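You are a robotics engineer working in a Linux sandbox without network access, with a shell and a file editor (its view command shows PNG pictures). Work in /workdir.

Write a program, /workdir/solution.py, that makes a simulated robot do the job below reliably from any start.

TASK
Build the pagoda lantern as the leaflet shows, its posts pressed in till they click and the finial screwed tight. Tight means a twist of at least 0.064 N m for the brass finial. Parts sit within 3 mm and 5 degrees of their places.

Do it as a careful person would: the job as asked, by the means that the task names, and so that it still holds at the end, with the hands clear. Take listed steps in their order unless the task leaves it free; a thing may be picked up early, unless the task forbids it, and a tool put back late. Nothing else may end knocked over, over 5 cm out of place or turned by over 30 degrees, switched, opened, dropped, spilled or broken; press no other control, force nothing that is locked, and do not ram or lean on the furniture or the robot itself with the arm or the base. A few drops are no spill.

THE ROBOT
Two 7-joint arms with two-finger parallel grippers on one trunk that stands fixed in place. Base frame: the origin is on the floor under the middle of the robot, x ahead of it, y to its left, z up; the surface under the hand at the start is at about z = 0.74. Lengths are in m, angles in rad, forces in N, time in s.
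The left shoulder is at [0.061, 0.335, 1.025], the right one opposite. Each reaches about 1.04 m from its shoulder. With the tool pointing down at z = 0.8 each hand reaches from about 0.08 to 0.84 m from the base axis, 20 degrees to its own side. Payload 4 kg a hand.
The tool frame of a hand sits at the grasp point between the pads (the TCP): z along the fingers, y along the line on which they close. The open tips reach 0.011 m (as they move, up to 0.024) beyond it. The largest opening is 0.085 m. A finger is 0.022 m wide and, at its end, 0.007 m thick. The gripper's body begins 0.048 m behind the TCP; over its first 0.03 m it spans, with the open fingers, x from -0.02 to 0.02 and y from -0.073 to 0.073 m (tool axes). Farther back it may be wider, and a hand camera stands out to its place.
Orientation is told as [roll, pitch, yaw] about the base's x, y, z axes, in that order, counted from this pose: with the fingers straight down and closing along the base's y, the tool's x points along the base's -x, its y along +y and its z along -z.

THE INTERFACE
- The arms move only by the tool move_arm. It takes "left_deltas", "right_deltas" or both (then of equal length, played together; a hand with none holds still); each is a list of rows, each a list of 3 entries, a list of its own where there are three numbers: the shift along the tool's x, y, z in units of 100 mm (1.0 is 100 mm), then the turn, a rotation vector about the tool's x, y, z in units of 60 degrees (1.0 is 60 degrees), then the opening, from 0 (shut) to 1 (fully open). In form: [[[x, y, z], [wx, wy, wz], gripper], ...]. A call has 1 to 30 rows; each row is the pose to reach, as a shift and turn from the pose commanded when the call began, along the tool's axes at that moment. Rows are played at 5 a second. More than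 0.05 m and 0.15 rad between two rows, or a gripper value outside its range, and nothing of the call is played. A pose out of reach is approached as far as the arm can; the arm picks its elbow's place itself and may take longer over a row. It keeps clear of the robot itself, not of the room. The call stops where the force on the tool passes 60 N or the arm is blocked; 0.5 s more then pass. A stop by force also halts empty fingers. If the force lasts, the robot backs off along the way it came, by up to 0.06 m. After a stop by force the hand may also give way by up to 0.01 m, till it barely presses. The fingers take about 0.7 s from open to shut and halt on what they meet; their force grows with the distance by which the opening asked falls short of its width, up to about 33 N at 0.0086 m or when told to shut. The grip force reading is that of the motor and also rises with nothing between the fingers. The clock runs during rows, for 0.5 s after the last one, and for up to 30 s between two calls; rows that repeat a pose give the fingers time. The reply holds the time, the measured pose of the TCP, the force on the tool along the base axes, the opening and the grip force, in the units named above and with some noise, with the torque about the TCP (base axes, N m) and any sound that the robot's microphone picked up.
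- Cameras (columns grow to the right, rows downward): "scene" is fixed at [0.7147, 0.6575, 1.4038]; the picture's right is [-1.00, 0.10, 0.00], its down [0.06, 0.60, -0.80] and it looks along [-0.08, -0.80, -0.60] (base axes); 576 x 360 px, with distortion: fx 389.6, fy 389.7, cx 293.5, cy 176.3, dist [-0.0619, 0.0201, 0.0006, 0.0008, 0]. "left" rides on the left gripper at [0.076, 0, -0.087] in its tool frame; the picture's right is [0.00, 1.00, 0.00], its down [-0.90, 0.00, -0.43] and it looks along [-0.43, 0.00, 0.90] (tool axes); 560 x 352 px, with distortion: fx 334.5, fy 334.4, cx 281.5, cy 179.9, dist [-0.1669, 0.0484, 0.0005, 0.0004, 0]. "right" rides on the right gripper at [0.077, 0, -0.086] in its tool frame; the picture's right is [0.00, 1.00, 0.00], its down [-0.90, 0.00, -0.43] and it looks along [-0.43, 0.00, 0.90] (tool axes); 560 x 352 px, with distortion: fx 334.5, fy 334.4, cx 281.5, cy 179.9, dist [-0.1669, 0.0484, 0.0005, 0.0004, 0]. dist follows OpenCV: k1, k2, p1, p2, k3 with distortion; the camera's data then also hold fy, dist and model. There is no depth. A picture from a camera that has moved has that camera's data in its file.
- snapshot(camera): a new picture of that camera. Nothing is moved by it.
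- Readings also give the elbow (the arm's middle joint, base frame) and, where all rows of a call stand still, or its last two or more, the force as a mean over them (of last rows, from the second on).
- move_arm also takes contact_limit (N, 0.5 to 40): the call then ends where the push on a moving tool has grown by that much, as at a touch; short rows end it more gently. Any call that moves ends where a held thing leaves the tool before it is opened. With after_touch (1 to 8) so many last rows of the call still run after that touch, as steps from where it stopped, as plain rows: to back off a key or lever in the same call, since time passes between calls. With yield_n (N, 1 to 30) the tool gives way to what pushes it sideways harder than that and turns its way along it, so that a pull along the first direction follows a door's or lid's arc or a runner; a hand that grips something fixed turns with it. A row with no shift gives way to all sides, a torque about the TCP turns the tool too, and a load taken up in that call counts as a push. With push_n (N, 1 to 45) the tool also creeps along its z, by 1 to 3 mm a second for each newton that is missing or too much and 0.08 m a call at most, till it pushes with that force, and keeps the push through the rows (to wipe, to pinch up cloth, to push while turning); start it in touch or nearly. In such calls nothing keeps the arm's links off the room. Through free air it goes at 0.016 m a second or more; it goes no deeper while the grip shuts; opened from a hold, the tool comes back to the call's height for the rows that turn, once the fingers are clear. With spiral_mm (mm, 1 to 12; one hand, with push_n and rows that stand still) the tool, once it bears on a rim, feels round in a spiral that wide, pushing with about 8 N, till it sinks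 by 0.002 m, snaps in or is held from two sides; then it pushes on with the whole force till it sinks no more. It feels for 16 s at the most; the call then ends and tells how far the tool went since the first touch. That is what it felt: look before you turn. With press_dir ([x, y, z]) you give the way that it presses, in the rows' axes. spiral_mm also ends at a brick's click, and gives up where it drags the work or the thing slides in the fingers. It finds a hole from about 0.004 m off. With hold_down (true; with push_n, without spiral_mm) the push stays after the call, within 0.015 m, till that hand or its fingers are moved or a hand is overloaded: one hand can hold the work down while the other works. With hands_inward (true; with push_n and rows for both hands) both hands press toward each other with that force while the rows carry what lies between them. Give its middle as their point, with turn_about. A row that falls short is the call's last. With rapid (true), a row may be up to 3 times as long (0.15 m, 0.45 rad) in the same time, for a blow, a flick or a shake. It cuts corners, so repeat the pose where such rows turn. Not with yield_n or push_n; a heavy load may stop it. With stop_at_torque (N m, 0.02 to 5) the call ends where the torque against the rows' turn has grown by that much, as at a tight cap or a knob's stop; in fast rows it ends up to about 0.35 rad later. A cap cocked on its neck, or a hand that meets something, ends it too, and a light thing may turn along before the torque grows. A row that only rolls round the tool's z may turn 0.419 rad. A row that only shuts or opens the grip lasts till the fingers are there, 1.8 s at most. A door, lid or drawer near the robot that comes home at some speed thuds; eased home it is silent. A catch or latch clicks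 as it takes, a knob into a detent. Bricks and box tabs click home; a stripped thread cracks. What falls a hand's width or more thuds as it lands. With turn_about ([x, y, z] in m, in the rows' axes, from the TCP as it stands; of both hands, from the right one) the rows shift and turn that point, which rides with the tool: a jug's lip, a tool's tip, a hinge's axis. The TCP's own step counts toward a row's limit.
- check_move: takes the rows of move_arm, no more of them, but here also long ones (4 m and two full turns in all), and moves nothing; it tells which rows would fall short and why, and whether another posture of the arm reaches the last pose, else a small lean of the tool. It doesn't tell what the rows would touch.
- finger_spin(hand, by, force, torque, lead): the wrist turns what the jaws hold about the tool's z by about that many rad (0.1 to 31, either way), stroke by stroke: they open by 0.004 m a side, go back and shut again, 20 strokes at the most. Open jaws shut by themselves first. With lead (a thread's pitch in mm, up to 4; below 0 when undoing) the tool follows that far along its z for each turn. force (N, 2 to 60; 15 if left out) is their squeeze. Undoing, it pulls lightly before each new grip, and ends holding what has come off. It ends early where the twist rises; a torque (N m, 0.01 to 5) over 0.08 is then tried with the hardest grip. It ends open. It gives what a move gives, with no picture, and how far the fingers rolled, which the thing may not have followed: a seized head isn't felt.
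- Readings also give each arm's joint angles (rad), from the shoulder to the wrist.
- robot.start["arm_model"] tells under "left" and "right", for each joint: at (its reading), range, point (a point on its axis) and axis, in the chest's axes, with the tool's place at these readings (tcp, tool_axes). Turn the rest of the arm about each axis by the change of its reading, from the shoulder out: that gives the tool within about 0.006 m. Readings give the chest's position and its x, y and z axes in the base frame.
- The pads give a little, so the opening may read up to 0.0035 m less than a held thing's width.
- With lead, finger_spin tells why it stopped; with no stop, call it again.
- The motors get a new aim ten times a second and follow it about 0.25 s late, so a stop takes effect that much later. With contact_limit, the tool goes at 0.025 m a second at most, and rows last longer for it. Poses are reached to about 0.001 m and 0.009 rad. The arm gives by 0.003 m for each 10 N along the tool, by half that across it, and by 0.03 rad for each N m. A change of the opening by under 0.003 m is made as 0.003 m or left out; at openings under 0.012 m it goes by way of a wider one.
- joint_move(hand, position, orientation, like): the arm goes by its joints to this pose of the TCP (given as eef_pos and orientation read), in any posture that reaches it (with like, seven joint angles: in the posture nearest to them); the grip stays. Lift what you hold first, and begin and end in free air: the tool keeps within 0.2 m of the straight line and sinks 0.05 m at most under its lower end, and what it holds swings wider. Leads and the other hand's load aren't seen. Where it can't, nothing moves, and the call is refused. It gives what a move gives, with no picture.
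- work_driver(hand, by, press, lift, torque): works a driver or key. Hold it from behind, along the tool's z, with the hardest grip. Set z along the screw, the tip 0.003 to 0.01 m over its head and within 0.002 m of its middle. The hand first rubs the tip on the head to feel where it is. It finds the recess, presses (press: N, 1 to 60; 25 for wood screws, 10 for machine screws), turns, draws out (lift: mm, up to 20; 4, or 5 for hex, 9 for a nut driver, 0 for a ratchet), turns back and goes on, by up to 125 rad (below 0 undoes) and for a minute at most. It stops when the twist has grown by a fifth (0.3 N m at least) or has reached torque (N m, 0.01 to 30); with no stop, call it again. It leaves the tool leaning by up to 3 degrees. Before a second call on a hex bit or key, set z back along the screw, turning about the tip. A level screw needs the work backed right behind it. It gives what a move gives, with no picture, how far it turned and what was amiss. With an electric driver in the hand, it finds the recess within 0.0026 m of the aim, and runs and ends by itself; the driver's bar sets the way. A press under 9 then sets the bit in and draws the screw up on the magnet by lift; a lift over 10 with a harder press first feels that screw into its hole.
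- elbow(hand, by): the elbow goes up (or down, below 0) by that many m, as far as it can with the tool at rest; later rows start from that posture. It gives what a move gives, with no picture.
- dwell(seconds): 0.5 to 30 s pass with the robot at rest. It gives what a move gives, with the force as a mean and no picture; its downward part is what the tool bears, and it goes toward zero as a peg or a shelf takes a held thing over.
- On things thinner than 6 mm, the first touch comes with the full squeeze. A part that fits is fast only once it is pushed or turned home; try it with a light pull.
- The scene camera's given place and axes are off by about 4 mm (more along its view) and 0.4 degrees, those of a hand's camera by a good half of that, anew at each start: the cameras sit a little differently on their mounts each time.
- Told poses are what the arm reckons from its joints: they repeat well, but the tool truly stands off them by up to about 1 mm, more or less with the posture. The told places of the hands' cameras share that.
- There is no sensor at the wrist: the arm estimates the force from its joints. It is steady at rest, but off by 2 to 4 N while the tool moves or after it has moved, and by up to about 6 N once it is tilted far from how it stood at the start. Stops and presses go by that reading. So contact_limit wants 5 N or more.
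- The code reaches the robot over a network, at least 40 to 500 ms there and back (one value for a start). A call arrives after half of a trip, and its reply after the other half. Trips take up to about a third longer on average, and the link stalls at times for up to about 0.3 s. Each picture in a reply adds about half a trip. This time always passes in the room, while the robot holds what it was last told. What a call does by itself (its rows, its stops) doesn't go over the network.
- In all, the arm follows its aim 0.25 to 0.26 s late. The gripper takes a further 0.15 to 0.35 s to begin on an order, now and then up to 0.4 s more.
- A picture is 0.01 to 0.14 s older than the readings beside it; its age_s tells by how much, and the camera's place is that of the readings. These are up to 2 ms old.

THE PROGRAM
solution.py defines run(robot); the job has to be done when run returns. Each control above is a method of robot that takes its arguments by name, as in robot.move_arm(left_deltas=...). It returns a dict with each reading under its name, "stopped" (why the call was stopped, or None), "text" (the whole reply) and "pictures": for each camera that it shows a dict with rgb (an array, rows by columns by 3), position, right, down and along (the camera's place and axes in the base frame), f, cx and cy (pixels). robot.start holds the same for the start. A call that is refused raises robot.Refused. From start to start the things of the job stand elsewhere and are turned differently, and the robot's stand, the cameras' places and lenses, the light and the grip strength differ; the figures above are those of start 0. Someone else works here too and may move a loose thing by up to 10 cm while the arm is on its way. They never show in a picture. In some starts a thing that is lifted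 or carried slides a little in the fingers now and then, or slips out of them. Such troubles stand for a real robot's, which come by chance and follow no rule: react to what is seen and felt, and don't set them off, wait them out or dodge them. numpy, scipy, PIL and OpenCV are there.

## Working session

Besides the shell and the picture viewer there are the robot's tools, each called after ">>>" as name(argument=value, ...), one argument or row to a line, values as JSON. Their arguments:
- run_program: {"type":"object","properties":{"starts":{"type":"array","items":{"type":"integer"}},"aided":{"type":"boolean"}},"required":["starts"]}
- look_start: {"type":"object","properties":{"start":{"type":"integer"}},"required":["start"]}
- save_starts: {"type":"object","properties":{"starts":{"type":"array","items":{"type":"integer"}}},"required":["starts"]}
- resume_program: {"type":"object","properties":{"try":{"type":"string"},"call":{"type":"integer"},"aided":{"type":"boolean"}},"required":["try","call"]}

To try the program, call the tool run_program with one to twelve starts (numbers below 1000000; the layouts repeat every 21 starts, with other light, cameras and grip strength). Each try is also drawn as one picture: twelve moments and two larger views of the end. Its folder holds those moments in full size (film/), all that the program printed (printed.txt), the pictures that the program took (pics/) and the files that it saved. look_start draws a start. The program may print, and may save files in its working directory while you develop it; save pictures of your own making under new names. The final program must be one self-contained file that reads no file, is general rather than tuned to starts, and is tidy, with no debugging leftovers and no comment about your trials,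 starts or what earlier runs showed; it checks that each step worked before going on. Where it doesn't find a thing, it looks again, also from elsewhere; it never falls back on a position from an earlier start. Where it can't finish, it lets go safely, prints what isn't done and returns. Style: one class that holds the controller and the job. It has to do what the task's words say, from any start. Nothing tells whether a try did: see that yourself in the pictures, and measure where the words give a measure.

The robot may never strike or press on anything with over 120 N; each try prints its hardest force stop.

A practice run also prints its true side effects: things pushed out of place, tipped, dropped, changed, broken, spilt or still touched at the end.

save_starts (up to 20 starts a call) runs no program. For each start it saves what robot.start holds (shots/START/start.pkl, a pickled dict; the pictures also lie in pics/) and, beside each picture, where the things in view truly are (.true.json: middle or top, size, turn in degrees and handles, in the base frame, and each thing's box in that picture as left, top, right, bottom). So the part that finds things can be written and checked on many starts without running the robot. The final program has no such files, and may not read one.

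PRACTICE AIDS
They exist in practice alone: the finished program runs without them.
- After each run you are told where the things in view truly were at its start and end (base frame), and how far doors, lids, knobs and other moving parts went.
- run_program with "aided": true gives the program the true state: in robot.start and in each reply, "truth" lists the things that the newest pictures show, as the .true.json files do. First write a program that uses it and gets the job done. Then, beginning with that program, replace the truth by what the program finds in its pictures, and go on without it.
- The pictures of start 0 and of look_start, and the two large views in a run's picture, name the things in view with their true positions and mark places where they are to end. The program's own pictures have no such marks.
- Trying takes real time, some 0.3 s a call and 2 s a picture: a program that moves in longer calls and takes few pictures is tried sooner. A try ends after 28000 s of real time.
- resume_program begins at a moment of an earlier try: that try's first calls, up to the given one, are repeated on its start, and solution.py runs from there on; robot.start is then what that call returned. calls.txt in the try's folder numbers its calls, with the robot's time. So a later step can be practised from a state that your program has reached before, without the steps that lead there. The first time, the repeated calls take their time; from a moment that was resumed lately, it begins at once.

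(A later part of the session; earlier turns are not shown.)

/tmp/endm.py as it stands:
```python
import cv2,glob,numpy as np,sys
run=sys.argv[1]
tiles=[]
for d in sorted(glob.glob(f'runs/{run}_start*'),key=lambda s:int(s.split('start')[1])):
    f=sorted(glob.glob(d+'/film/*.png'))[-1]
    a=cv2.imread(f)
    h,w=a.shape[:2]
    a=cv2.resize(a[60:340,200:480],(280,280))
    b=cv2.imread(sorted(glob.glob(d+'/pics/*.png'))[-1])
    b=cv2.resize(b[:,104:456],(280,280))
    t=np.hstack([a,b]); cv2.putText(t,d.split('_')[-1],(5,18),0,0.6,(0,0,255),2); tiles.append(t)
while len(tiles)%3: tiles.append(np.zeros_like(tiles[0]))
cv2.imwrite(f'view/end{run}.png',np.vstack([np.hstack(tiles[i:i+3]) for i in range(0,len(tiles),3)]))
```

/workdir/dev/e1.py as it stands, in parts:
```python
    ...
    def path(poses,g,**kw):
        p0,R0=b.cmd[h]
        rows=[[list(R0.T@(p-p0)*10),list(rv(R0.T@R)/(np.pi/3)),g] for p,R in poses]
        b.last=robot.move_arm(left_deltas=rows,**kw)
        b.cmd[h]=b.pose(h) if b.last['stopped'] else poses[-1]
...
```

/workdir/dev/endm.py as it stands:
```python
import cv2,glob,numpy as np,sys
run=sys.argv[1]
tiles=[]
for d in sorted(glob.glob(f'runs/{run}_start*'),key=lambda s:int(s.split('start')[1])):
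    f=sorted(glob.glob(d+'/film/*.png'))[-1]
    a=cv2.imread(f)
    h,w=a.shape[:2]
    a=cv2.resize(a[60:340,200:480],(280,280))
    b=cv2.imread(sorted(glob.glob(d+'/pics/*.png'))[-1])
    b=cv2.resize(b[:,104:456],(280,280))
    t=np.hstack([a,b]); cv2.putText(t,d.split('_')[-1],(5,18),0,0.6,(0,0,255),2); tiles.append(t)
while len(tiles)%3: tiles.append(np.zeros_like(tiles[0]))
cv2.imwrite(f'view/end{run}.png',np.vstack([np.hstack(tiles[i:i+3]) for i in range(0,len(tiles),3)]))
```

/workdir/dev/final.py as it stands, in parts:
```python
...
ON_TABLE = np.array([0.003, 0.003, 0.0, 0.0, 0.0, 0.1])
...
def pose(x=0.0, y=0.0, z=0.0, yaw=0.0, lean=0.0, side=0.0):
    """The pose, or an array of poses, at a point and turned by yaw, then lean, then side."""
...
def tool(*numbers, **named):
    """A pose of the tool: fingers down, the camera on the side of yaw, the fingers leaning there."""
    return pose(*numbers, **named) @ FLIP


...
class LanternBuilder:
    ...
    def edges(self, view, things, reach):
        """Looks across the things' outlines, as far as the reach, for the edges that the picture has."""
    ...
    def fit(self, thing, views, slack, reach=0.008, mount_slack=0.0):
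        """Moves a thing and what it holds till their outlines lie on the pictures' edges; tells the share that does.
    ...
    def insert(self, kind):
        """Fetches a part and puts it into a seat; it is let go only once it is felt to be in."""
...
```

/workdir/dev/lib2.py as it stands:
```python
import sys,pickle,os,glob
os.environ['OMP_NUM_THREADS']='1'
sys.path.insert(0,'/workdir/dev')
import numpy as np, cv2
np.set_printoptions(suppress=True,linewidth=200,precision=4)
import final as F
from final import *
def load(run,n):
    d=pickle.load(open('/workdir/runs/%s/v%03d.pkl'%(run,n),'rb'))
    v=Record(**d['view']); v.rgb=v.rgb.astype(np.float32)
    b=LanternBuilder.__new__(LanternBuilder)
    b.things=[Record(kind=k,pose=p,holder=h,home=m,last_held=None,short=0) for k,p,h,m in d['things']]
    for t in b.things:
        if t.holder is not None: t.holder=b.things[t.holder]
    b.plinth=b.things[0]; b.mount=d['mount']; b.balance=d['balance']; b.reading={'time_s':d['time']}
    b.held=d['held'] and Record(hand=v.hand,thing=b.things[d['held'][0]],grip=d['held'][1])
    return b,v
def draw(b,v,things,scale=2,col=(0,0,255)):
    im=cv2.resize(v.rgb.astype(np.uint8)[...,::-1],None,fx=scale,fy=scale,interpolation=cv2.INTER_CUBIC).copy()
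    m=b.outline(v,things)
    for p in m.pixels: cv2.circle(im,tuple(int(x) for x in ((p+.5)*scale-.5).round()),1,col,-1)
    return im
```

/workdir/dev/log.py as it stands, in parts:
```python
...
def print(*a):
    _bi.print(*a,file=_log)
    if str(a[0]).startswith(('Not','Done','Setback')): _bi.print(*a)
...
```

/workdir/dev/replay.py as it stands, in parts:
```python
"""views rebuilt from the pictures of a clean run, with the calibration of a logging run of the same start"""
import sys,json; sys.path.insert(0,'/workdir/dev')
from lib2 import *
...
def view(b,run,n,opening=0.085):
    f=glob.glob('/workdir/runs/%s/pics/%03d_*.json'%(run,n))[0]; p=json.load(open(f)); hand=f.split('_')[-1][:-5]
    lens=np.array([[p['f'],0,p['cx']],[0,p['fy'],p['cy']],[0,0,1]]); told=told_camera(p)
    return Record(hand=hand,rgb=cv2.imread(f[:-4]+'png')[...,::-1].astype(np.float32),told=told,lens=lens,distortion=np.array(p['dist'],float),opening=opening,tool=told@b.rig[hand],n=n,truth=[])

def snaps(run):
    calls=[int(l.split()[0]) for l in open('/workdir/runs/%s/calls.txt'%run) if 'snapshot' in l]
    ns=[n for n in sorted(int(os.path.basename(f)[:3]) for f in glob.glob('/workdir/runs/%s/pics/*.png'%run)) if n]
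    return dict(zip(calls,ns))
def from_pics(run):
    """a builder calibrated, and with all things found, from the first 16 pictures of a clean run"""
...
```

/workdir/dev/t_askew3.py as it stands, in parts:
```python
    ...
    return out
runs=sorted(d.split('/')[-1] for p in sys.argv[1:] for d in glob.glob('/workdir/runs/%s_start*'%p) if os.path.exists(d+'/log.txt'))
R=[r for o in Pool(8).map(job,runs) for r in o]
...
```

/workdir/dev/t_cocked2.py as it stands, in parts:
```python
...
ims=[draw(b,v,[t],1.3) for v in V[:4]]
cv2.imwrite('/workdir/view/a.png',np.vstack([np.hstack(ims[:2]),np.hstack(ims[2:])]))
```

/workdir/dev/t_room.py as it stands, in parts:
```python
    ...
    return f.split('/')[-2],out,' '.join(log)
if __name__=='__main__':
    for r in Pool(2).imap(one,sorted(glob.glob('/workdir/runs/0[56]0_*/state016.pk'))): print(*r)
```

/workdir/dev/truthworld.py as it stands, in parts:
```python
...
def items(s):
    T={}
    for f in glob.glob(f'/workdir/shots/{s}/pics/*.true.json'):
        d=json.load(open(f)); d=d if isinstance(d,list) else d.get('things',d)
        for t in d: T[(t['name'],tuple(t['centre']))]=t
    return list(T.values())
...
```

View /workdir/view/end065.png

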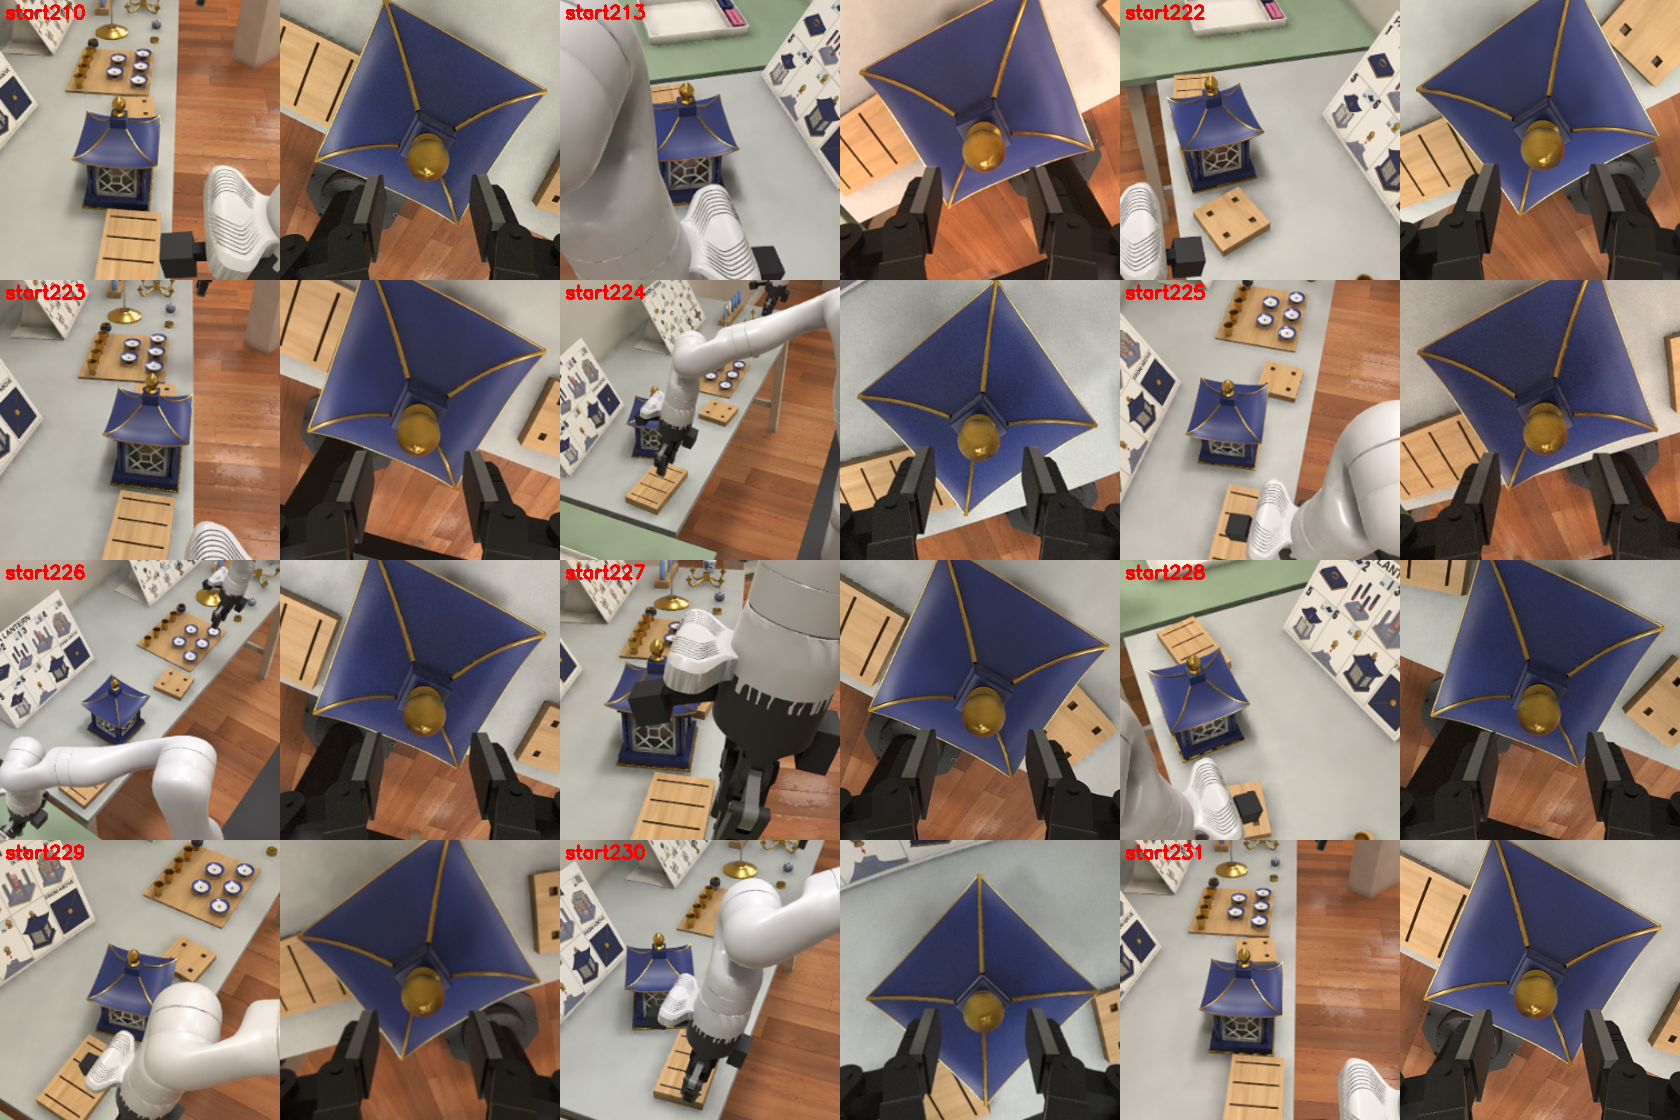

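>>> run_program(
  starts=[232,233,234,235,236,237,238,239,240,241,242,243],
)

```text
start 232: the program ran to its end; ended at 908 s after 387 calls; force stops 0; side effects: none; picture: runs/066_start232/film.png
truly, at the start (base frame, m): lantern plinth middle [0.616, 0.011, 0.756], turned -88.0 degrees; fretwork pane middle [0.569, 0.319, 0.793], turned 2.0 degrees; fretwork pane middle [0.571, 0.269, 0.793], turned 2.0 degrees; fretwork pane middle [0.573, 0.219, 0.793], turned 2.0 degrees; fretwork pane middle [0.575, 0.169, 0.793], turned 2.0 degrees; pink votive middle [0.756, 0.002, 0.77], turned 48.0 degrees; pagoda roof middle [0.788, -0.195, 0.784], turned -101.0 degrees; grooved post middle [0.562, -0.14, 0.808], turned -65.0 degrees; grooved post middle [0.587, -0.195, 0.808], turned -65.0 degrees; grooved post middle [0.642, -0.169, 0.808], turned -65.0 degrees; grooved post middle [0.616, -0.115, 0.808], turned -65.0 degrees; brass finial middle [0.68, 0.157, 0.754], turned 174.0 degrees; post block middle [0.602, -0.155, 0.751], turned -65.0 degrees; pane block middle [0.572, 0.244, 0.753], turned -88.0 degrees; drip pan middle [0.61, -0.388, 0.765], turned -90.0 degrees; drip pan middle [0.688, -0.431, 0.765], turned -90.0 degrees
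truly, at the end (base frame, m): lantern plinth middle [0.616, 0.011, 0.756], turned -88.0 degrees; fretwork pane middle [0.618, -0.039, 0.811], turned 1.0 degrees; fretwork pane middle [0.566, 0.009, 0.811], turned -89.0 degrees; pink votive middle [0.616, 0.01, 0.794], turned 77.0 degrees; pagoda roof middle [0.616, 0.011, 0.904], turned -89.0 degrees; grooved post middle [0.568, -0.041, 0.811], turned -88.0 degrees; grooved post middle [0.565, 0.059, 0.811], turned -89.0 degrees; brass finial middle [0.616, 0.011, 0.959], turned 86.0 degrees; drip pan middle [0.61, -0.475, 0.765], turned -90.0 degrees; drip pan middle [0.61, -0.388, 0.765], turned -90.0 degrees; drip pan middle [0.61, -0.562, 0.765], turned -90.0 degrees; drip pan middle [0.688, -0.431, 0.765], turned -90.0 degrees; drip pan middle [0.688, -0.519, 0.765], turned -90.0 degrees; peg board middle [0.7, -0.475, 0.753], turned -90.0 degrees; pane block middle [0.572, 0.243, 0.753], turned -87.0 degrees; plain brass cup middle [0.785, -0.475, 0.771], turned -90.0 degrees
Done: the lantern is built.

start 233: the program ran to its end; ended at 999 s after 424 calls; force stops 0; side effects: none; picture: runs/066_start233/film.png
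truly, at the start (base frame, m): lantern plinth middle [0.655, -0.021, 0.756], turned -84.0 degrees; fretwork pane middle [0.625, 0.258, 0.793], turned 6.0 degrees; fretwork pane middle [0.63, 0.208, 0.793], turned 6.0 degrees; fretwork pane middle [0.636, 0.159, 0.793], turned 6.0 degrees; fretwork pane middle [0.641, 0.109, 0.793], turned 6.0 degrees; pink votive middle [0.743, 0.214, 0.77], turned 68.0 degrees; pagoda roof middle [0.817, -0.225, 0.784], turned -78.0 degrees; grooved post middle [0.618, -0.154, 0.808], turned -105.0 degrees; grooved post middle [0.602, -0.212, 0.808], turned -105.0 degrees; grooved post middle [0.66, -0.228, 0.808], turned -105.0 degrees; grooved post middle [0.676, -0.17, 0.808], turned -105.0 degrees; brass finial middle [0.817, 0.001, 0.754], turned -147.0 degrees; pane block middle [0.633, 0.184, 0.753], turned -84.0 degrees; post block middle [0.639, -0.191, 0.751], turned -105.0 degrees; drip pan middle [0.66, -0.438, 0.765], turned -90.0 degrees
truly, at the end (base frame, m): lantern plinth middle [0.656, -0.021, 0.756], turned -84.0 degrees; fretwork pane middle [0.65, 0.029, 0.811], turned 6.0 degrees; fretwork pane middle [0.661, -0.07, 0.811], turned 6.0 degrees; pink votive middle [0.656, -0.021, 0.794], turned 66.0 degrees; pagoda roof middle [0.656, -0.021, 0.904], turned -84.0 degrees; grooved post middle [0.601, 0.024, 0.811], turned -84.0 degrees; grooved post middle [0.7, 0.034, 0.811], turned -85.0 degrees; brass finial middle [0.656, -0.021, 0.959], turned -102.0 degrees; drip pan middle [0.66, -0.438, 0.765], turned -90.0 degrees; drip pan middle [0.66, -0.525, 0.765], turned -90.0 degrees; drip pan middle [0.66, -0.612, 0.765], turned -90.0 degrees; drip pan middle [0.738, -0.481, 0.765], turned -90.0 degrees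; drip pan middle [0.738, -0.569, 0.765], turned -90.0 degrees; peg board middle [0.75, -0.525, 0.753], turned -90.0 degrees; post block middle [0.639, -0.191, 0.751], turned -105.0 degrees; pane block middle [0.633, 0.183, 0.753], turned -84.0 degrees
Done: the lantern is built.

start 234: the program ran to its end; ended at 1182 s after 498 calls; force stops 0; side effects: none; picture: runs/066_start234/film.png
truly, at the start (base frame, m): lantern plinth middle [0.613, 0.019, 0.756], turned -92.0 degrees; fretwork pane middle [0.619, 0.293, 0.793], turned -1.0 degrees; fretwork pane middle [0.619, 0.243, 0.793], turned -1.0 degrees; fretwork pane middle [0.618, 0.193, 0.793], turned -1.0 degrees; fretwork pane middle [0.618, 0.143, 0.793], turned -1.0 degrees; pink votive middle [0.751, 0.138, 0.77], turned 112.0 degrees; pagoda roof middle [0.784, -0.181, 0.784], turned -96.0 degrees; grooved post middle [0.554, -0.209, 0.808], turned -72.0 degrees; grooved post middle [0.573, -0.266, 0.808], turned -72.0 degrees; grooved post middle [0.63, -0.247, 0.808], turned -72.0 degrees; grooved post middle [0.611, -0.19, 0.808], turned -72.0 degrees; brass finial middle [0.739, -0.04, 0.754], turned 71.0 degrees; pane block middle [0.618, 0.218, 0.753], turned -91.0 degrees; post block middle [0.592, -0.228, 0.751], turned -72.0 degrees; drip pan middle [0.61, -0.388, 0.765], turned -90.0 degrees; drip pan middle [0.61, -0.475, 0.765], turned -90.0 degrees
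truly, at the end (base frame, m): lantern plinth middle [0.613, 0.019, 0.756], turned -92.0 degrees; fretwork pane middle [0.612, -0.031, 0.811], turned -2.0 degrees; pink votive middle [0.614, 0.019, 0.794], turned 123.0 degrees; pagoda roof middle [0.613, 0.019, 0.904], turned -93.0 degrees; grooved post middle [0.661, -0.033, 0.811], turned -2.0 degrees; grooved post middle [0.561, -0.029, 0.811], turned -92.0 degrees; brass finial middle [0.613, 0.019, 0.959], turned 91.0 degrees; drip pan middle [0.61, -0.475, 0.765], turned -90.0 degrees; drip pan middle [0.61, -0.388, 0.765], turned -90.0 degrees; drip pan middle [0.61, -0.562, 0.765], turned -90.0 degrees; drip pan middle [0.688, -0.431, 0.765], turned -90.0 degrees; drip pan middle [0.688, -0.519, 0.765], turned -90.0 degrees; peg board middle [0.7, -0.475, 0.753], turned -90.0 degrees; post block middle [0.591, -0.228, 0.751], turned -72.0 degrees; pane block middle [0.618, 0.218, 0.753], turned -91.0 degrees; plain brass cup middle [0.785, -0.415, 0.771], turned -90.0 degrees
Setback: the finial is no longer where it was
Setback: the post slipped out of the fingers
Done: the lantern is built.

start 235: the program ran to its end; ended at 1001 s after 457 calls; force stops 0; side effects: none; picture: runs/066_start235/film.png
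truly, at the start (base frame, m): lantern plinth middle [0.765, 0.211, 0.756], turned 6.0 degrees; fretwork pane middle [0.599, 0.325, 0.793], turned -3.0 degrees; fretwork pane middle [0.596, 0.275, 0.793], turned -3.0 degrees; fretwork pane middle [0.593, 0.225, 0.793], turned -3.0 degrees; fretwork pane middle [0.59, 0.175, 0.793], turned -3.0 degrees; pink votive middle [0.569, -0.103, 0.77], turned -32.0 degrees; pagoda roof middle [0.713, -0.008, 0.784], turned -98.0 degrees; grooved post middle [0.572, -0.181, 0.808], turned -89.0 degrees; grooved post middle [0.573, -0.241, 0.808], turned -89.0 degrees; grooved post middle [0.633, -0.241, 0.808], turned -89.0 degrees; grooved post middle [0.632, -0.181, 0.808], turned -89.0 degrees; brass finial middle [0.577, 0.052, 0.754], turned 111.0 degrees; post block middle [0.603, -0.211, 0.751], turned -89.0 degrees; pane block middle [0.595, 0.25, 0.753], turned -93.0 degrees; drip pan middle [0.61, -0.338, 0.765], turned -90.0 degrees; drip pan middle [0.61, -0.425, 0.765], turned -90.0 degrees
truly, at the end (base frame, m): lantern plinth middle [0.759, 0.198, 0.756], turned 32.0 degrees; fretwork pane middle [0.732, 0.241, 0.811], turned 32.0 degrees; fretwork pane middle [0.717, 0.172, 0.811], turned -58.0 degrees; fretwork pane middle [0.785, 0.156, 0.811], turned 32.0 degrees; fretwork pane middle [0.801, 0.225, 0.811], turned -58.0 degrees; pink votive middle [0.759, 0.198, 0.794], turned 58.0 degrees; pagoda roof middle [0.759, 0.199, 0.904], turned -57.0 degrees; grooved post middle [0.69, 0.214, 0.811], turned 32.0 degrees; grooved post middle [0.828, 0.182, 0.811], turned 33.0 degrees; grooved post middle [0.743, 0.129, 0.811], turned -148.0 degrees; brass finial middle [0.759, 0.199, 0.959], turned 96.0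 degrees; drip pan middle [0.61, -0.425, 0.765], turned -90.0 degrees; drip pan middle [0.61, -0.512, 0.765], turned -90.0 degrees; drip pan middle [0.61, -0.338, 0.765], turned -90.0 degrees; drip pan middle [0.688, -0.469, 0.765], turned -90.0 degrees; drip pan middle [0.688, -0.381, 0.765], turned -90.0 degrees
Setback: the votive slipped out of the fingers
Done: the lantern is built.

start 236: the program ran to its end; ended at 1015 s after 427 calls; force stops 0; side effects: none; picture: runs/066_start236/film.png
truly, at the start (base frame, m): lantern plinth middle [0.705, 0.017, 0.756], turned -79.0 degrees; fretwork pane middle [0.634, 0.313, 0.793], turned -2.0 degrees; fretwork pane middle [0.632, 0.263, 0.793], turned -2.0 degrees; fretwork pane middle [0.63, 0.213, 0.793], turned -2.0 degrees; fretwork pane middle [0.628, 0.163, 0.793], turned -2.0 degrees; pink votive middle [0.739, 0.249, 0.77], turned 15.0 degrees; pagoda roof middle [0.814, -0.204, 0.784], turned -94.0 degrees; grooved post middle [0.607, -0.127, 0.808], turned -100.0 degrees; grooved post middle [0.597, -0.186, 0.808], turned -100.0 degrees; grooved post middle [0.656, -0.197, 0.808], turned -100.0 degrees; grooved post middle [0.667, -0.137, 0.808], turned -100.0 degrees; brass finial middle [0.611, -0.284, 0.754], turned 111.0 degrees; pane block middle [0.631, 0.238, 0.753], turned -92.0 degrees; post block middle [0.632, -0.162, 0.751], turned -100.0 degrees; drip pan middle [0.66, -0.388, 0.765], turned -90.0 degrees; drip pan middle [0.66, -0.475, 0.765], turned -90.0 degrees
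truly, at the end (base frame, m): lantern plinth middle [0.705, 0.017, 0.756], turned -79.0 degrees; fretwork pane middle [0.696, 0.066, 0.811], turned 11.0 degrees; pagoda roof middle [0.706, 0.017, 0.904], turned -79.0 degrees; grooved post middle [0.745, 0.076, 0.811], turned -80.0 degrees; grooved post middle [0.647, 0.057, 0.811], turned -80.0 degrees; brass finial middle [0.706, 0.017, 0.959], turned -161.0 degrees; drip pan middle [0.66, -0.475, 0.765], turned -90.0 degrees; drip pan middle [0.66, -0.388, 0.765], turned -90.0 degrees; drip pan middle [0.66, -0.562, 0.765], turned -90.0 degrees; drip pan middle [0.738, -0.431, 0.765], turned -90.0 degrees; drip pan middle [0.738, -0.519, 0.765], turned -90.0 degrees; pane block middle [0.631, 0.238, 0.753], turned -92.0 degrees; peg board middle [0.75, -0.475, 0.753], turned -90.0 degrees; plain brass cup middle [0.835, -0.475, 0.771], turned -90.0 degrees; post block middle [0.631, -0.162, 0.751], turned -100.0 degrees; plain brass cup middle [0.835, -0.415, 0.771], turned -90.0 degrees
Done: the lantern is built.

start 237: the program ran to its end; ended at 987 s after 381 calls; force stops 0; side effects: none; picture: runs/066_start237/film.png
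truly, at the start (base frame, m): lantern plinth middle [0.632, 0.126, 0.756], turned -93.0 degrees; fretwork pane middle [0.589, 0.402, 0.793], turned 1.0 degrees; fretwork pane middle [0.59, 0.352, 0.793], turned 1.0 degrees; fretwork pane middle [0.591, 0.302, 0.793], turned 1.0 degrees; fretwork pane middle [0.592, 0.252, 0.793], turned 1.0 degrees; pink votive middle [0.779, 0.292, 0.77], turned -7.0 degrees; pagoda roof middle [0.775, -0.102, 0.784], turned -86.0 degrees; grooved post middle [0.573, -0.097, 0.808], turned -103.0 degrees; grooved post middle [0.559, -0.156, 0.808], turned -103.0 degrees; grooved post middle [0.618, -0.169, 0.808], turned -103.0 degrees; grooved post middle [0.632, -0.111, 0.808], turned -103.0 degrees; brass finial middle [0.515, 0.197, 0.754], turned 123.0 degrees; pane block middle [0.591, 0.327, 0.753], turned -89.0 degrees; drip pan middle [0.61, -0.288, 0.765], turned -90.0 degrees; post block middle [0.596, -0.133, 0.751], turned -103.0 degrees; drip pan middle [0.61, -0.375, 0.765], turned -90.0 degrees
truly, at the end (base frame, m): lantern plinth middle [0.633, 0.127, 0.756], turned -102.0 degrees; fretwork pane middle [0.623, 0.078, 0.811], turned -11.0 degrees; pagoda roof middle [0.633, 0.127, 0.904], turned -101.0 degrees; grooved post middle [0.574, 0.088, 0.811], turned -103.0 degrees; grooved post middle [0.672, 0.068, 0.811], turned -103.0 degrees; brass finial middle [0.633, 0.127, 0.959], turned 76.0 degrees; drip pan middle [0.61, -0.462, 0.765], turned -90.0 degrees; drip pan middle [0.61, -0.375, 0.765], turned -90.0 degrees; pane block middle [0.591, 0.327, 0.753], turned -89.0 degrees; drip pan middle [0.688, -0.419, 0.765], turned -90.0 degrees; drip pan middle [0.61, -0.288, 0.765], turned -90.0 degrees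; drip pan middle [0.688, -0.331, 0.765], turned -90.0 degrees; peg board middle [0.7, -0.375, 0.753], turned -90.0 degrees; candelabra foot middle [0.745, -0.67, 0.834], turned -90.0 degrees; plain brass cup middle [0.785, -0.255, 0.771], turned -90.0 degrees; post block middle [0.595, -0.134, 0.751], turned -103.0 degrees
Done: the lantern is built.

start 238: the program ran to its end; ended at 1016 s after 423 calls; force stops 0; side effects: none; picture: runs/066_start238/film.png
truly, at the start (base frame, m): lantern plinth middle [0.676, 0.069, 0.756], turned -84.0 degrees; fretwork pane middle [0.614, 0.348, 0.793], turned -8.0 degrees; fretwork pane middle [0.607, 0.298, 0.793], turned -8.0 degrees; fretwork pane middle [0.599, 0.249, 0.793], turned -8.0 degrees; fretwork pane middle [0.592, 0.199, 0.793], turned -8.0 degrees; pink votive middle [0.718, 0.296, 0.77], turned 146.0 degrees; pagoda roof middle [0.743, -0.141, 0.784], turned -78.0 degrees; grooved post middle [0.538, -0.167, 0.808], turned -88.0 degrees; grooved post middle [0.541, -0.227, 0.808], turned -88.0 degrees; grooved post middle [0.601, -0.224, 0.808], turned -88.0 degrees; grooved post middle [0.598, -0.165, 0.808], turned -88.0 degrees; brass finial middle [0.79, 0.242, 0.754], turned -110.0 degrees; post block middle [0.569, -0.196, 0.751], turned -88.0 degrees; drip pan middle [0.61, -0.338, 0.765], turned -90.0 degrees; pane block middle [0.603, 0.273, 0.753], turned -98.0 degrees; drip pan middle [0.61, -0.425, 0.765], turned -90.0 degrees
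truly, at the end (base frame, m): lantern plinth middle [0.677, 0.069, 0.756], turned -87.0 degrees; fretwork pane middle [0.673, 0.119, 0.811], turned 3.0 degrees; pagoda roof middle [0.677, 0.069, 0.904], turned -87.0 degrees; grooved post middle [0.724, 0.122, 0.811], turned 4.0 degrees; grooved post middle [0.624, 0.116, 0.811], turned -86.0 degrees; brass finial middle [0.677, 0.069, 0.959], turned 78.0 degrees; drip pan middle [0.61, -0.425, 0.765], turned -90.0 degrees; drip pan middle [0.61, -0.512, 0.765], turned -90.0 degrees; drip pan middle [0.61, -0.338, 0.765], turned -90.0 degrees; drip pan middle [0.688, -0.469, 0.765], turned -90.0 degrees; drip pan middle [0.688, -0.381, 0.765], turned -90.0 degrees; pane block middle [0.603, 0.273, 0.753], turned -98.0 degrees; peg board middle [0.7, -0.425, 0.753], turned -90.0 degrees; plain brass cup middle [0.785, -0.425, 0.771], turned -90.0 degrees; plain brass cup middle [0.785, -0.485, 0.771], turned -90.0 degrees; post block middle [0.569, -0.196, 0.751], turned -88.0 degrees
Setback: the roof is no longer where it was
Done: the lantern is built.

start 239: the program ran to its end; ended at 935 s after 414 calls; force stops 0; side effects: none; picture: runs/066_start239/film.png
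truly, at the start (base frame, m): lantern plinth middle [0.71, -0.023, 0.756], turned 85.0 degrees; fretwork pane middle [0.597, 0.264, 0.793], turned 3.0 degrees; fretwork pane middle [0.6, 0.214, 0.793], turned 3.0 degrees; fretwork pane middle [0.603, 0.164, 0.793], turned 3.0 degrees; fretwork pane middle [0.605, 0.114, 0.793], turned 3.0 degrees; pink votive middle [0.805, 0.119, 0.77], turned -171.0 degrees; pagoda roof middle [0.768, -0.224, 0.784], turned -92.0 degrees; grooved post middle [0.572, -0.252, 0.808], turned -97.0 degrees; grooved post middle [0.565, -0.311, 0.808], turned -97.0 degrees; grooved post middle [0.624, -0.318, 0.808], turned -97.0 degrees; grooved post middle [0.631, -0.259, 0.808], turned -97.0 degrees; brass finial middle [0.592, -0.179, 0.754], turned -99.0 degrees; pane block middle [0.601, 0.189, 0.753], turned -87.0 degrees; post block middle [0.598, -0.285, 0.751], turned -97.0 degrees; drip pan middle [0.61, -0.438, 0.765], turned -90.0 degrees; drip pan middle [0.61, -0.525, 0.765], turned -90.0 degrees
truly, at the end (base frame, m): lantern plinth middle [0.712, -0.023, 0.756], turned 70.0 degrees; fretwork pane middle [0.729, 0.024, 0.811], turned -20.0 degrees; fretwork pane middle [0.665, -0.006, 0.811], turned 70.0 degrees; fretwork pane middle [0.759, -0.04, 0.811], turned 70.0 degrees; pink votive middle [0.712, -0.023, 0.794], turned 171.0 degrees; pagoda roof middle [0.712, -0.023, 0.904], turned -110.0 degrees; grooved post middle [0.776, 0.007, 0.811], turned -110.0 degrees; grooved post middle [0.648, -0.052, 0.811], turned -110.0 degrees; grooved post middle [0.682, 0.041, 0.811], turned -20.0 degrees; brass finial middle [0.712, -0.023, 0.959], turned 71.0 degrees; drip pan middle [0.61, -0.438, 0.765], turned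 -90.0 degrees; drip pan middle [0.61, -0.525, 0.765], turned -90.0 degrees; drip pan middle [0.688, -0.481, 0.765], turned -90.0 degrees; drip pan middle [0.61, -0.612, 0.765], turned -90.0 degrees; post block middle [0.597, -0.284, 0.751], turned -97.0 degrees; drip pan middle [0.688, -0.569, 0.765], turned -90.0 degrees
Done: the lantern is built.

start 240: the program ran to its end; ended at 1122 s after 473 calls; force stops 0; side effects: none; picture: runs/066_start240/film.png
truly, at the start (base frame, m): lantern plinth middle [0.59, 0.001, 0.756], turned -8.0 degrees; fretwork pane middle [0.593, 0.363, 0.793], turned -3.0 degrees; fretwork pane middle [0.591, 0.313, 0.793], turned -3.0 degrees; fretwork pane middle [0.588, 0.263, 0.793], turned -3.0 degrees; fretwork pane middle [0.585, 0.213, 0.793], turned -3.0 degrees; pink votive middle [0.697, 0.154, 0.77], turned -145.0 degrees; pagoda roof middle [0.786, -0.156, 0.784], turned -87.0 degrees; grooved post middle [0.553, -0.157, 0.808], turned -71.0 degrees; grooved post middle [0.572, -0.214, 0.808], turned -71.0 degrees; grooved post middle [0.629, -0.194, 0.808], turned -71.0 degrees; grooved post middle [0.609, -0.138, 0.808], turned -71.0 degrees; brass finial middle [0.772, 0.145, 0.754], turned 129.0 degrees; pane block middle [0.589, 0.288, 0.753], turned -93.0 degrees; drip pan middle [0.61, -0.338, 0.765], turned -90.0 degrees; post block middle [0.591, -0.176, 0.751], turned -71.0 degrees; drip pan middle [0.61, -0.425, 0.765], turned -90.0 degrees
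truly, at the end (base frame, m): lantern plinth middle [0.59, 0.001, 0.756], turned -8.0 degrees; pagoda roof middle [0.589, 0.0, 0.904], turned -98.0 degrees; brass finial middle [0.589, 0.0, 0.959], turned 57.0 degrees; drip pan middle [0.61, -0.425, 0.765], turned -90.0 degrees; drip pan middle [0.61, -0.512, 0.765], turned -90.0 degrees; drip pan middle [0.61, -0.338, 0.765], turned -90.0 degrees; drip pan middle [0.688, -0.469, 0.765], turned -90.0 degrees; drip pan middle [0.688, -0.381, 0.765], turned -90.0 degrees; pane block middle [0.589, 0.289, 0.753], turned -93.0 degrees; peg board middle [0.7, -0.425, 0.753], turned -90.0 degrees; plain brass cup middle [0.785, -0.425, 0.771], turned -90.0 degrees; plain brass cup middle [0.785, -0.485, 0.771], turned -90.0 degrees; plain brass cup middle [0.785, -0.365, 0.771], turned -90.0 degrees; blue-banded cup middle [0.785, -0.545, 0.771], turned -90.0 degrees; post block middle [0.59, -0.176, 0.751], turned -71.0 degrees; plain brass cup middle [0.785, -0.305, 0.771], turned -90.0 degrees
Setback: the finial slipped out of the fingers
Setback: the post slipped out of the fingers
Done: the lantern is built.

start 241: the program ran to its end; ended at 1025 s after 372 calls; force stops 0; side effects: none; picture: runs/066_start241/film.png
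truly, at the start (base frame, m): lantern plinth middle [0.645, -0.032, 0.756], turned -104.0 degrees; fretwork pane middle [0.597, 0.253, 0.793], turned 0.0 degrees; fretwork pane middle [0.597, 0.203, 0.793], turned 0.0 degrees; fretwork pane middle [0.597, 0.153, 0.793], turned 0.0 degrees; fretwork pane middle [0.597, 0.103, 0.793], turned 0.0 degrees; pink votive middle [0.746, 0.145, 0.77], turned 173.0 degrees; pagoda roof middle [0.77, -0.215, 0.784], turned -90.0 degrees; grooved post middle [0.573, -0.224, 0.808], turned -84.0 degrees; grooved post middle [0.579, -0.284, 0.808], turned -84.0 degrees; grooved post middle [0.639, -0.278, 0.808], turned -84.0 degrees; grooved post middle [0.633, -0.219, 0.808], turned -84.0 degrees; brass finial middle [0.786, 0.05, 0.754], turned -43.0 degrees; pane block middle [0.597, 0.178, 0.753], turned -90.0 degrees; post block middle [0.606, -0.251, 0.751], turned -84.0 degrees; drip pan middle [0.61, -0.438, 0.765], turned -90.0 degrees; drip pan middle [0.61, -0.525, 0.765], turned -90.0 degrees
truly, at the end (base frame, m): lantern plinth middle [0.644, -0.039, 0.756], turned -104.0 degrees; pagoda roof middle [0.644, -0.039, 0.904], turned -104.0 degrees; brass finial middle [0.644, -0.039, 0.959], turned 81.0 degrees; drip pan middle [0.61, -0.438, 0.765], turned -90.0 degrees; drip pan middle [0.61, -0.525, 0.765], turned -90.0 degrees; drip pan middle [0.688, -0.481, 0.765], turned -90.0 degrees; drip pan middle [0.61, -0.612, 0.765], turned -90.0 degrees; drip pan middle [0.688, -0.569, 0.765], turned -90.0 degrees; peg board middle [0.7, -0.525, 0.753], turned -90.0 degrees; post block middle [0.605, -0.252, 0.751], turned -85.0 degrees; plain brass cup middle [0.785, -0.465, 0.771], turned -90.0 degrees;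 plain brass cup middle [0.785, -0.405, 0.771], turned -90.0 degrees; pane block middle [0.597, 0.178, 0.753], turned -90.0 degrees
Done: the lantern is built.

start 242: the program ran to its end; ended at 1019 s after 394 calls; force stops 0; side effects: none; picture: runs/066_start242/film.png
truly, at the start (base frame, m): lantern plinth middle [0.642, 0.024, 0.756], turned -91.0 degrees; fretwork pane middle [0.636, 0.293, 0.793], turned 7.0 degrees; fretwork pane middle [0.642, 0.244, 0.793], turned 7.0 degrees; fretwork pane middle [0.648, 0.194, 0.793], turned 7.0 degrees; fretwork pane middle [0.654, 0.144, 0.793], turned 7.0 degrees; pink votive middle [0.837, 0.073, 0.77], turned 19.0 degrees; pagoda roof middle [0.815, -0.126, 0.784], turned -93.0 degrees; grooved post middle [0.587, -0.186, 0.808], turned -89.0 degrees; grooved post middle [0.588, -0.246, 0.808], turned -89.0 degrees; grooved post middle [0.648, -0.245, 0.808], turned -89.0 degrees; grooved post middle [0.647, -0.185, 0.808], turned -89.0 degrees; brass finial middle [0.764, 0.174, 0.754], turned -116.0 degrees; post block middle [0.618, -0.215, 0.751], turned -89.0 degrees; pane block middle [0.645, 0.219, 0.753], turned -83.0 degrees; drip pan middle [0.66, -0.388, 0.765], turned -90.0 degrees
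truly, at the end (base frame, m): lantern plinth middle [0.642, 0.024, 0.756], turned -91.0 degrees; fretwork pane middle [0.643, 0.074, 0.811], turned -1.0 degrees; pink votive middle [0.643, 0.025, 0.794], turned 27.0 degrees; pagoda roof middle [0.642, 0.024, 0.904], turned -91.0 degrees; grooved post middle [0.693, 0.074, 0.811], turned -1.0 degrees; grooved post middle [0.593, 0.075, 0.811], turned -91.0 degrees; brass finial middle [0.642, 0.024, 0.959], turned 95.0 degrees; drip pan middle [0.66, -0.475, 0.765], turned -90.0 degrees; drip pan middle [0.66, -0.388, 0.765], turned -90.0 degrees; drip pan middle [0.66, -0.562, 0.765], turned -90.0 degrees; drip pan middle [0.738, -0.431, 0.765], turned -90.0 degrees; drip pan middle [0.738, -0.519, 0.765], turned -90.0 degrees; peg board middle [0.75, -0.475, 0.753], turned -90.0 degrees; post block middle [0.617, -0.215, 0.751], turned -89.0 degrees; pane block middle [0.645, 0.219, 0.753], turned -83.0 degrees; plain brass cup middle [0.835, -0.475, 0.771], turned -90.0 degrees
Done: the lantern is built.

start 243: the program ran to its end; ended at 1133 s after 443 calls; force stops 0; side effects: none; picture: runs/066_start243/film.png
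truly, at the start (base frame, m): lantern plinth middle [0.651, 0.014, 0.756], turned -175.0 degrees; fretwork pane middle [0.646, 0.305, 0.793], turned -7.0 degrees; fretwork pane middle [0.639, 0.256, 0.793], turned -7.0 degrees; fretwork pane middle [0.633, 0.206, 0.793], turned -7.0 degrees; fretwork pane middle [0.627, 0.156, 0.793], turned -7.0 degrees; pink votive middle [0.785, 0.02, 0.77], turned -6.0 degrees; pagoda roof middle [0.836, -0.179, 0.784], turned -88.0 degrees; grooved post middle [0.611, -0.136, 0.808], turned -69.0 degrees; grooved post middle [0.633, -0.192, 0.808], turned -69.0 degrees; grooved post middle [0.689, -0.17, 0.808], turned -69.0 degrees; grooved post middle [0.667, -0.114, 0.808], turned -69.0 degrees; brass finial middle [0.693, -0.285, 0.754], turned -83.0 degrees; pane block middle [0.636, 0.231, 0.753], turned -97.0 degrees; drip pan middle [0.66, -0.388, 0.765], turned -90.0 degrees; post block middle [0.65, -0.153, 0.751], turned -69.0 degrees; drip pan middle [0.66, -0.475, 0.765], turned -90.0 degrees
truly, at the end (base frame, m): lantern plinth middle [0.651, 0.014, 0.756], turned -175.0 degrees; fretwork pane middle [0.655, -0.035, 0.811], turned 5.0 degrees; pink votive middle [0.652, 0.014, 0.794], turned 9.0 degrees; pagoda roof middle [0.651, 0.014, 0.904], turned -86.0 degrees; grooved post middle [0.705, -0.032, 0.811], turned -85.0 degrees; grooved post middle [0.605, -0.04, 0.811], turned -85.0 degrees; brass finial middle [0.651, 0.014, 0.959], turned 140.0 degrees; drip pan middle [0.66, -0.475, 0.765], turned -90.0 degrees; drip pan middle [0.66, -0.388, 0.765], turned -90.0 degrees; drip pan middle [0.66, -0.562, 0.765], turned -90.0 degrees; drip pan middle [0.738, -0.431, 0.765], turned -90.0 degrees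; drip pan middle [0.738, -0.519, 0.765], turned -90.0 degrees; peg board middle [0.75, -0.475, 0.753], turned -90.0 degrees; pane block middle [0.636, 0.23, 0.753], turned -97.0 degrees; plain brass cup middle [0.835, -0.475, 0.771], turned -90.0 degrees; plain brass cup middle [0.835, -0.415, 0.771], turned -90.0 degrees
Done: the lantern is built.
```

```bash
cd /workdir; python3 dev/endm.py 066; cmp solution.py dev/solution_065.py && echo same
```

```text
same
```

View /workdir/view/end066.png

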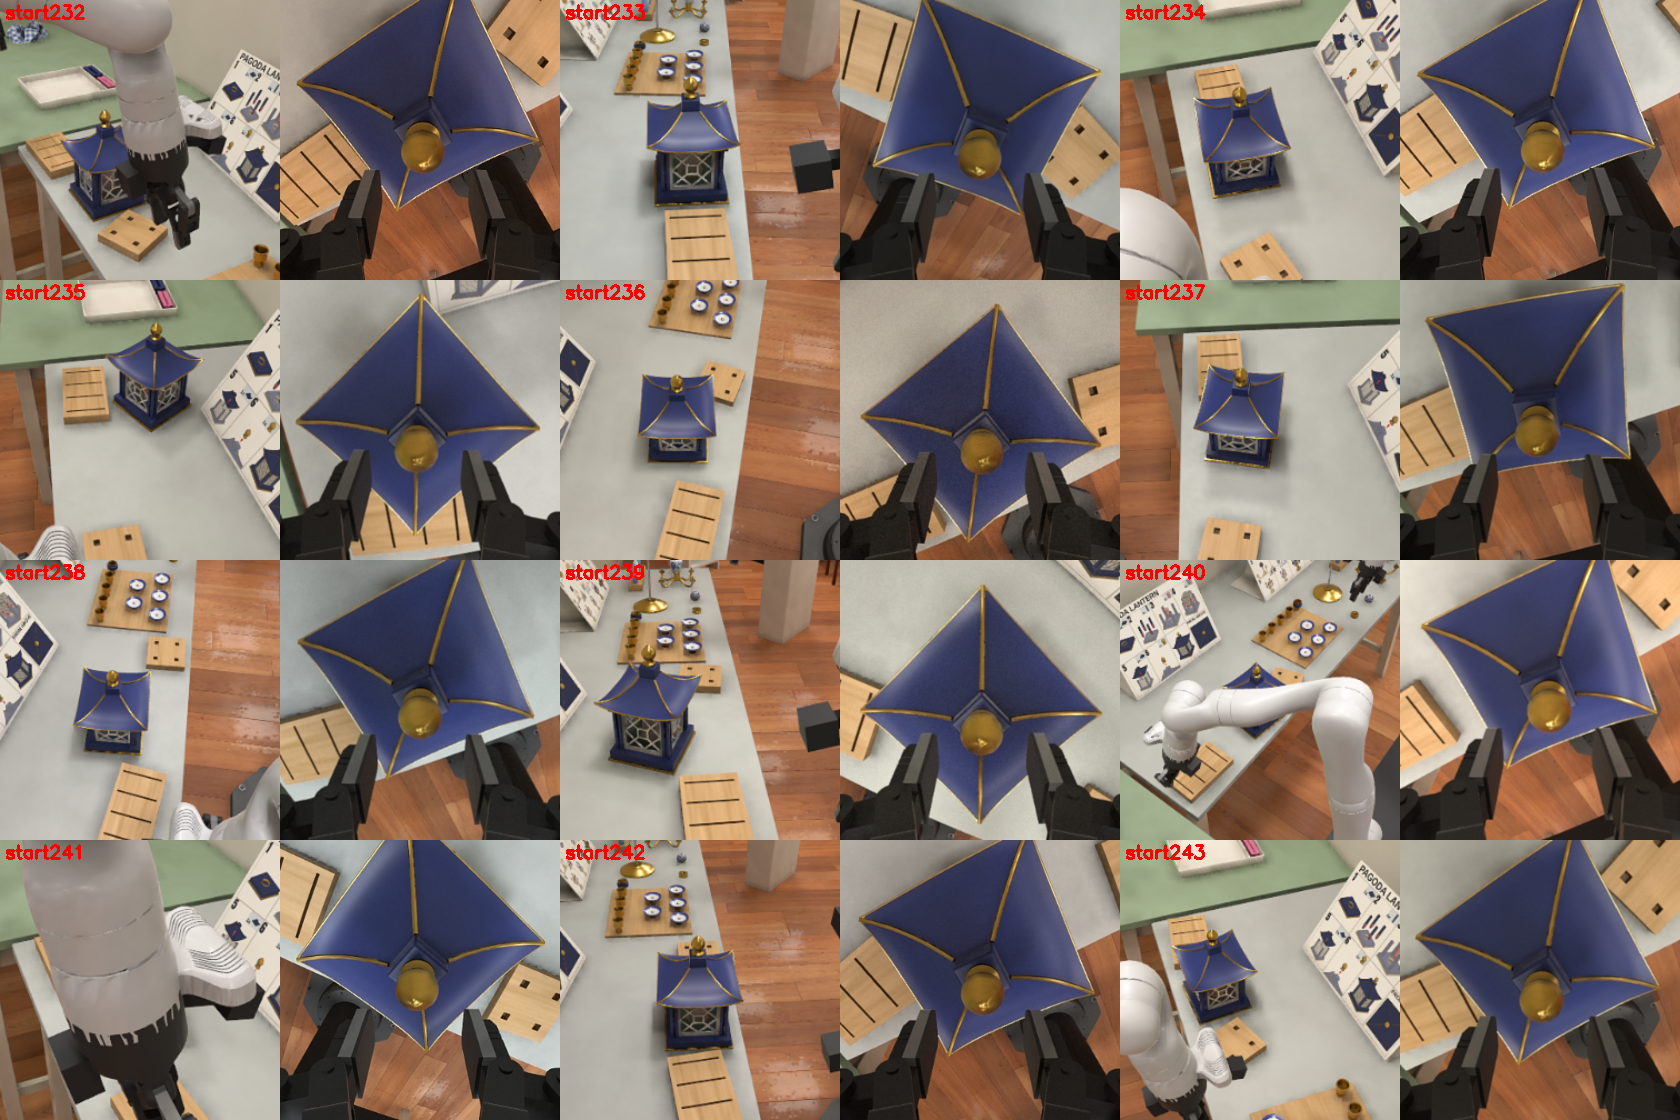

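```bash
cd /workdir && cat > dev/t_before_roof.py <<'E'
"""for each try, the last picture that shows the open lantern with all four panes"""
import sys; sys.path.insert(0,'/workdir/dev')
from replay import *
from multiprocessing import Pool
def one(run):
    S=snaps(run); ns=list(S.values())
    # the roof's sequence: plinth view, above roof, gripped, over the posts ... ; take the last picture with much pink in it
    best=None
    for n in ns:
        im=cv2.imread(glob.glob('/workdir/runs/%s/pics/%03d_*.png'%(run,n))[0]).astype(np.float32)[...,::-1]
        c=im[60:260,180:380]; g=np.median(im[:60].reshape(-1,3),0)
        r,gg,bb=np.moveaxis(np.log(c+8),-1,0)
        blue=((bb-gg>0.2)&(r-gg<0.2)).mean(); pink=((r-gg>0.12)&(bb-gg>-0.12)&(bb-gg<0.1)&(gg>4.6)).mean()
        if blue>0.12 and 0.03<pink<0.3 and blue<0.62: best=n
    im=cv2.imread(glob.glob('/workdir/runs/%s/pics/%03d_*.png'%(run,best))[0])[:330,115:445]
    im=cv2.resize(im,(280,280),interpolation=cv2.INTER_AREA); cv2.putText(im,run[9:]+' #%d'%best,(5,18),0,0.6,(0,0,255),2); return im
if __name__=='__main__':
    runs=sorted(os.path.basename(d) for r in sys.argv[1:] for d in glob.glob('/workdir/runs/%s_start*'%r))
    t=Pool(2).map(one,runs)
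    cv2.imwrite('/workdir/view/a.png',np.vstack([np.hstack(t[i:i+6]) for i in range(0,len(t),6)]))
E
python3 dev/t_before_roof.py 065 066
python3 - <<'E'
import sys; sys.path.insert(0,'dev')
from replay import *
run='066_start241'; S=snaps(run); b=from_pics(run); pl=b.plinth; b.things=[pl]
L={int(l.split()[0]):l.split()[1] for l in open('runs/%s/calls.txt'%run)}
for c,n in S.items():
    if c<38: continue
    v=view(b,run,n,0.03); p=pl.pose; m=b.edges(v,[pl],0.003)
    if len(m.found)<60: continue
    q=b.fit(pl,[v],ON_TABLE,0.01)
    print(c,L[c],n,v.hand,v.tool[:3,3].round(3),'%.2f'%q,pl.pose[:2,3].round(4))
    if q<0.4: pl.pose=p
E
```

```text
[True, True, True, True, True, True, True, True, True, True, True, True, True, True]
38 98.7 51 left [ 0.612 -0.057  0.921] 1.00 [ 0.6458 -0.0322]
41 136.1 55 left [0.782 0.054 0.814] 0.73 [ 0.6459 -0.0322]
58 180.2 76 right [ 0.628 -0.22   0.907] 0.97 [ 0.6443 -0.0324]
62 187.4 81 right [ 0.627 -0.22   0.863] 0.89 [ 0.6444 -0.0327]
65 193.6 85 right [0.701 0.004 0.911] 0.72 [ 0.6446 -0.0328]
84 242.3 107 right [ 0.635 -0.28   0.907] 0.83 [ 0.6446 -0.0328]
88 249.9 112 right [ 0.635 -0.28   0.862] 0.86 [ 0.6445 -0.0325]
91 256.2 115 right [ 0.581 -0.07   0.908] 0.79 [ 0.6447 -0.0329]
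102 291.7 128 right [ 0.575 -0.285  0.905] 0.88 [ 0.6437 -0.0398]
106 299.3 133 right [ 0.576 -0.285  0.862] 1.00 [ 0.644  -0.0397]
109 306.6 136 right [0.608 0.027 0.909] 0.61 [ 0.6438 -0.0399]
125 348.7 154 right [ 0.57  -0.226  0.907] 0.68 [ 0.644  -0.0396]
129 355.9 159 right [ 0.57  -0.226  0.863] 0.67 [ 0.644  -0.0399]
132 361.6 162 right [ 0.678 -0.101  0.909] 0.54 [ 0.6438 -0.0406]
147 394.4 179 left [0.747 0.146 0.847] 0.80 [ 0.6441 -0.0395]
151 401.3 183 left [0.746 0.145 0.802] 0.95 [ 0.644  -0.0396]
154 407.6 186 left [ 0.646 -0.04   0.868] 0.54 [ 0.6449 -0.0387]
162 421.2 195 left [ 0.646 -0.039  0.871] 0.58 [ 0.645  -0.0388]
168 440.4 202 right [0.593 0.103 0.879] 0.60 [ 0.644  -0.0403]
172 448.5 206 right [0.592 0.102 0.819] 0.63 [ 0.6435 -0.0403]
175 456.2 209 right [ 0.692 -0.054  1.01 ] 0.66 [ 0.6437 -0.0399]
181 472.7 216 right [ 0.691 -0.057  0.882] 0.56 [ 0.6436 -0.0401]
193 502.5 229 left [ 0.595 -0.03   1.01 ] 0.69 [ 0.6453 -0.039 ]
199 518.5 236 left [ 0.596 -0.028  0.883] 0.51 [ 0.6449 -0.0392]
201 524.4 238 left [0.595 0.153 0.879] 0.72 [ 0.6448 -0.0398]
205 532.0 242 left [0.595 0.153 0.819] 0.78 [ 0.6446 -0.0399]
208 539.4 245 left [ 0.631 -0.086  1.009] 0.63 [ 0.6451 -0.0387]
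215 556.6 253 left [ 0.63  -0.087  0.882] 0.55 [ 0.6448 -0.0389]
217 563.0 255 left [0.595 0.204 0.879] 0.90 [ 0.6447 -0.0399]
224 577.9 263 left [0.654 0.01  1.008] 0.59 [ 0.645  -0.0393]
233 597.6 272 left [0.655 0.01  0.881] 0.54 [ 0.6445 -0.0395]
239 615.0 279 right [ 0.592 -0.066  0.917] 0.42 [ 0.6433 -0.0409]
242 622.1 282 right [ 0.765 -0.217  0.871] 0.88 [ 0.6433 -0.041 ]
246 628.9 286 right [ 0.766 -0.217  0.827] 1.00 [ 0.643 -0.041]
249 635.9 289 right [ 0.64  -0.04   0.989] 0.02 [ 0.6477 -0.0428]
254 644.5 295 right [ 0.64  -0.04   0.991] 0.02 [ 0.637  -0.0457]
266 672.8 308 left [ 0.644 -0.04   1.011] 0.04 [ 0.6495 -0.0408]
276 697.5 318 right [ 0.644 -0.04   1.026] 0.02 [ 0.6441 -0.0486]
370 1018.4 419 right [ 0.644 -0.041  1.019] 0.02 [ 0.6467 -0.045 ]
```

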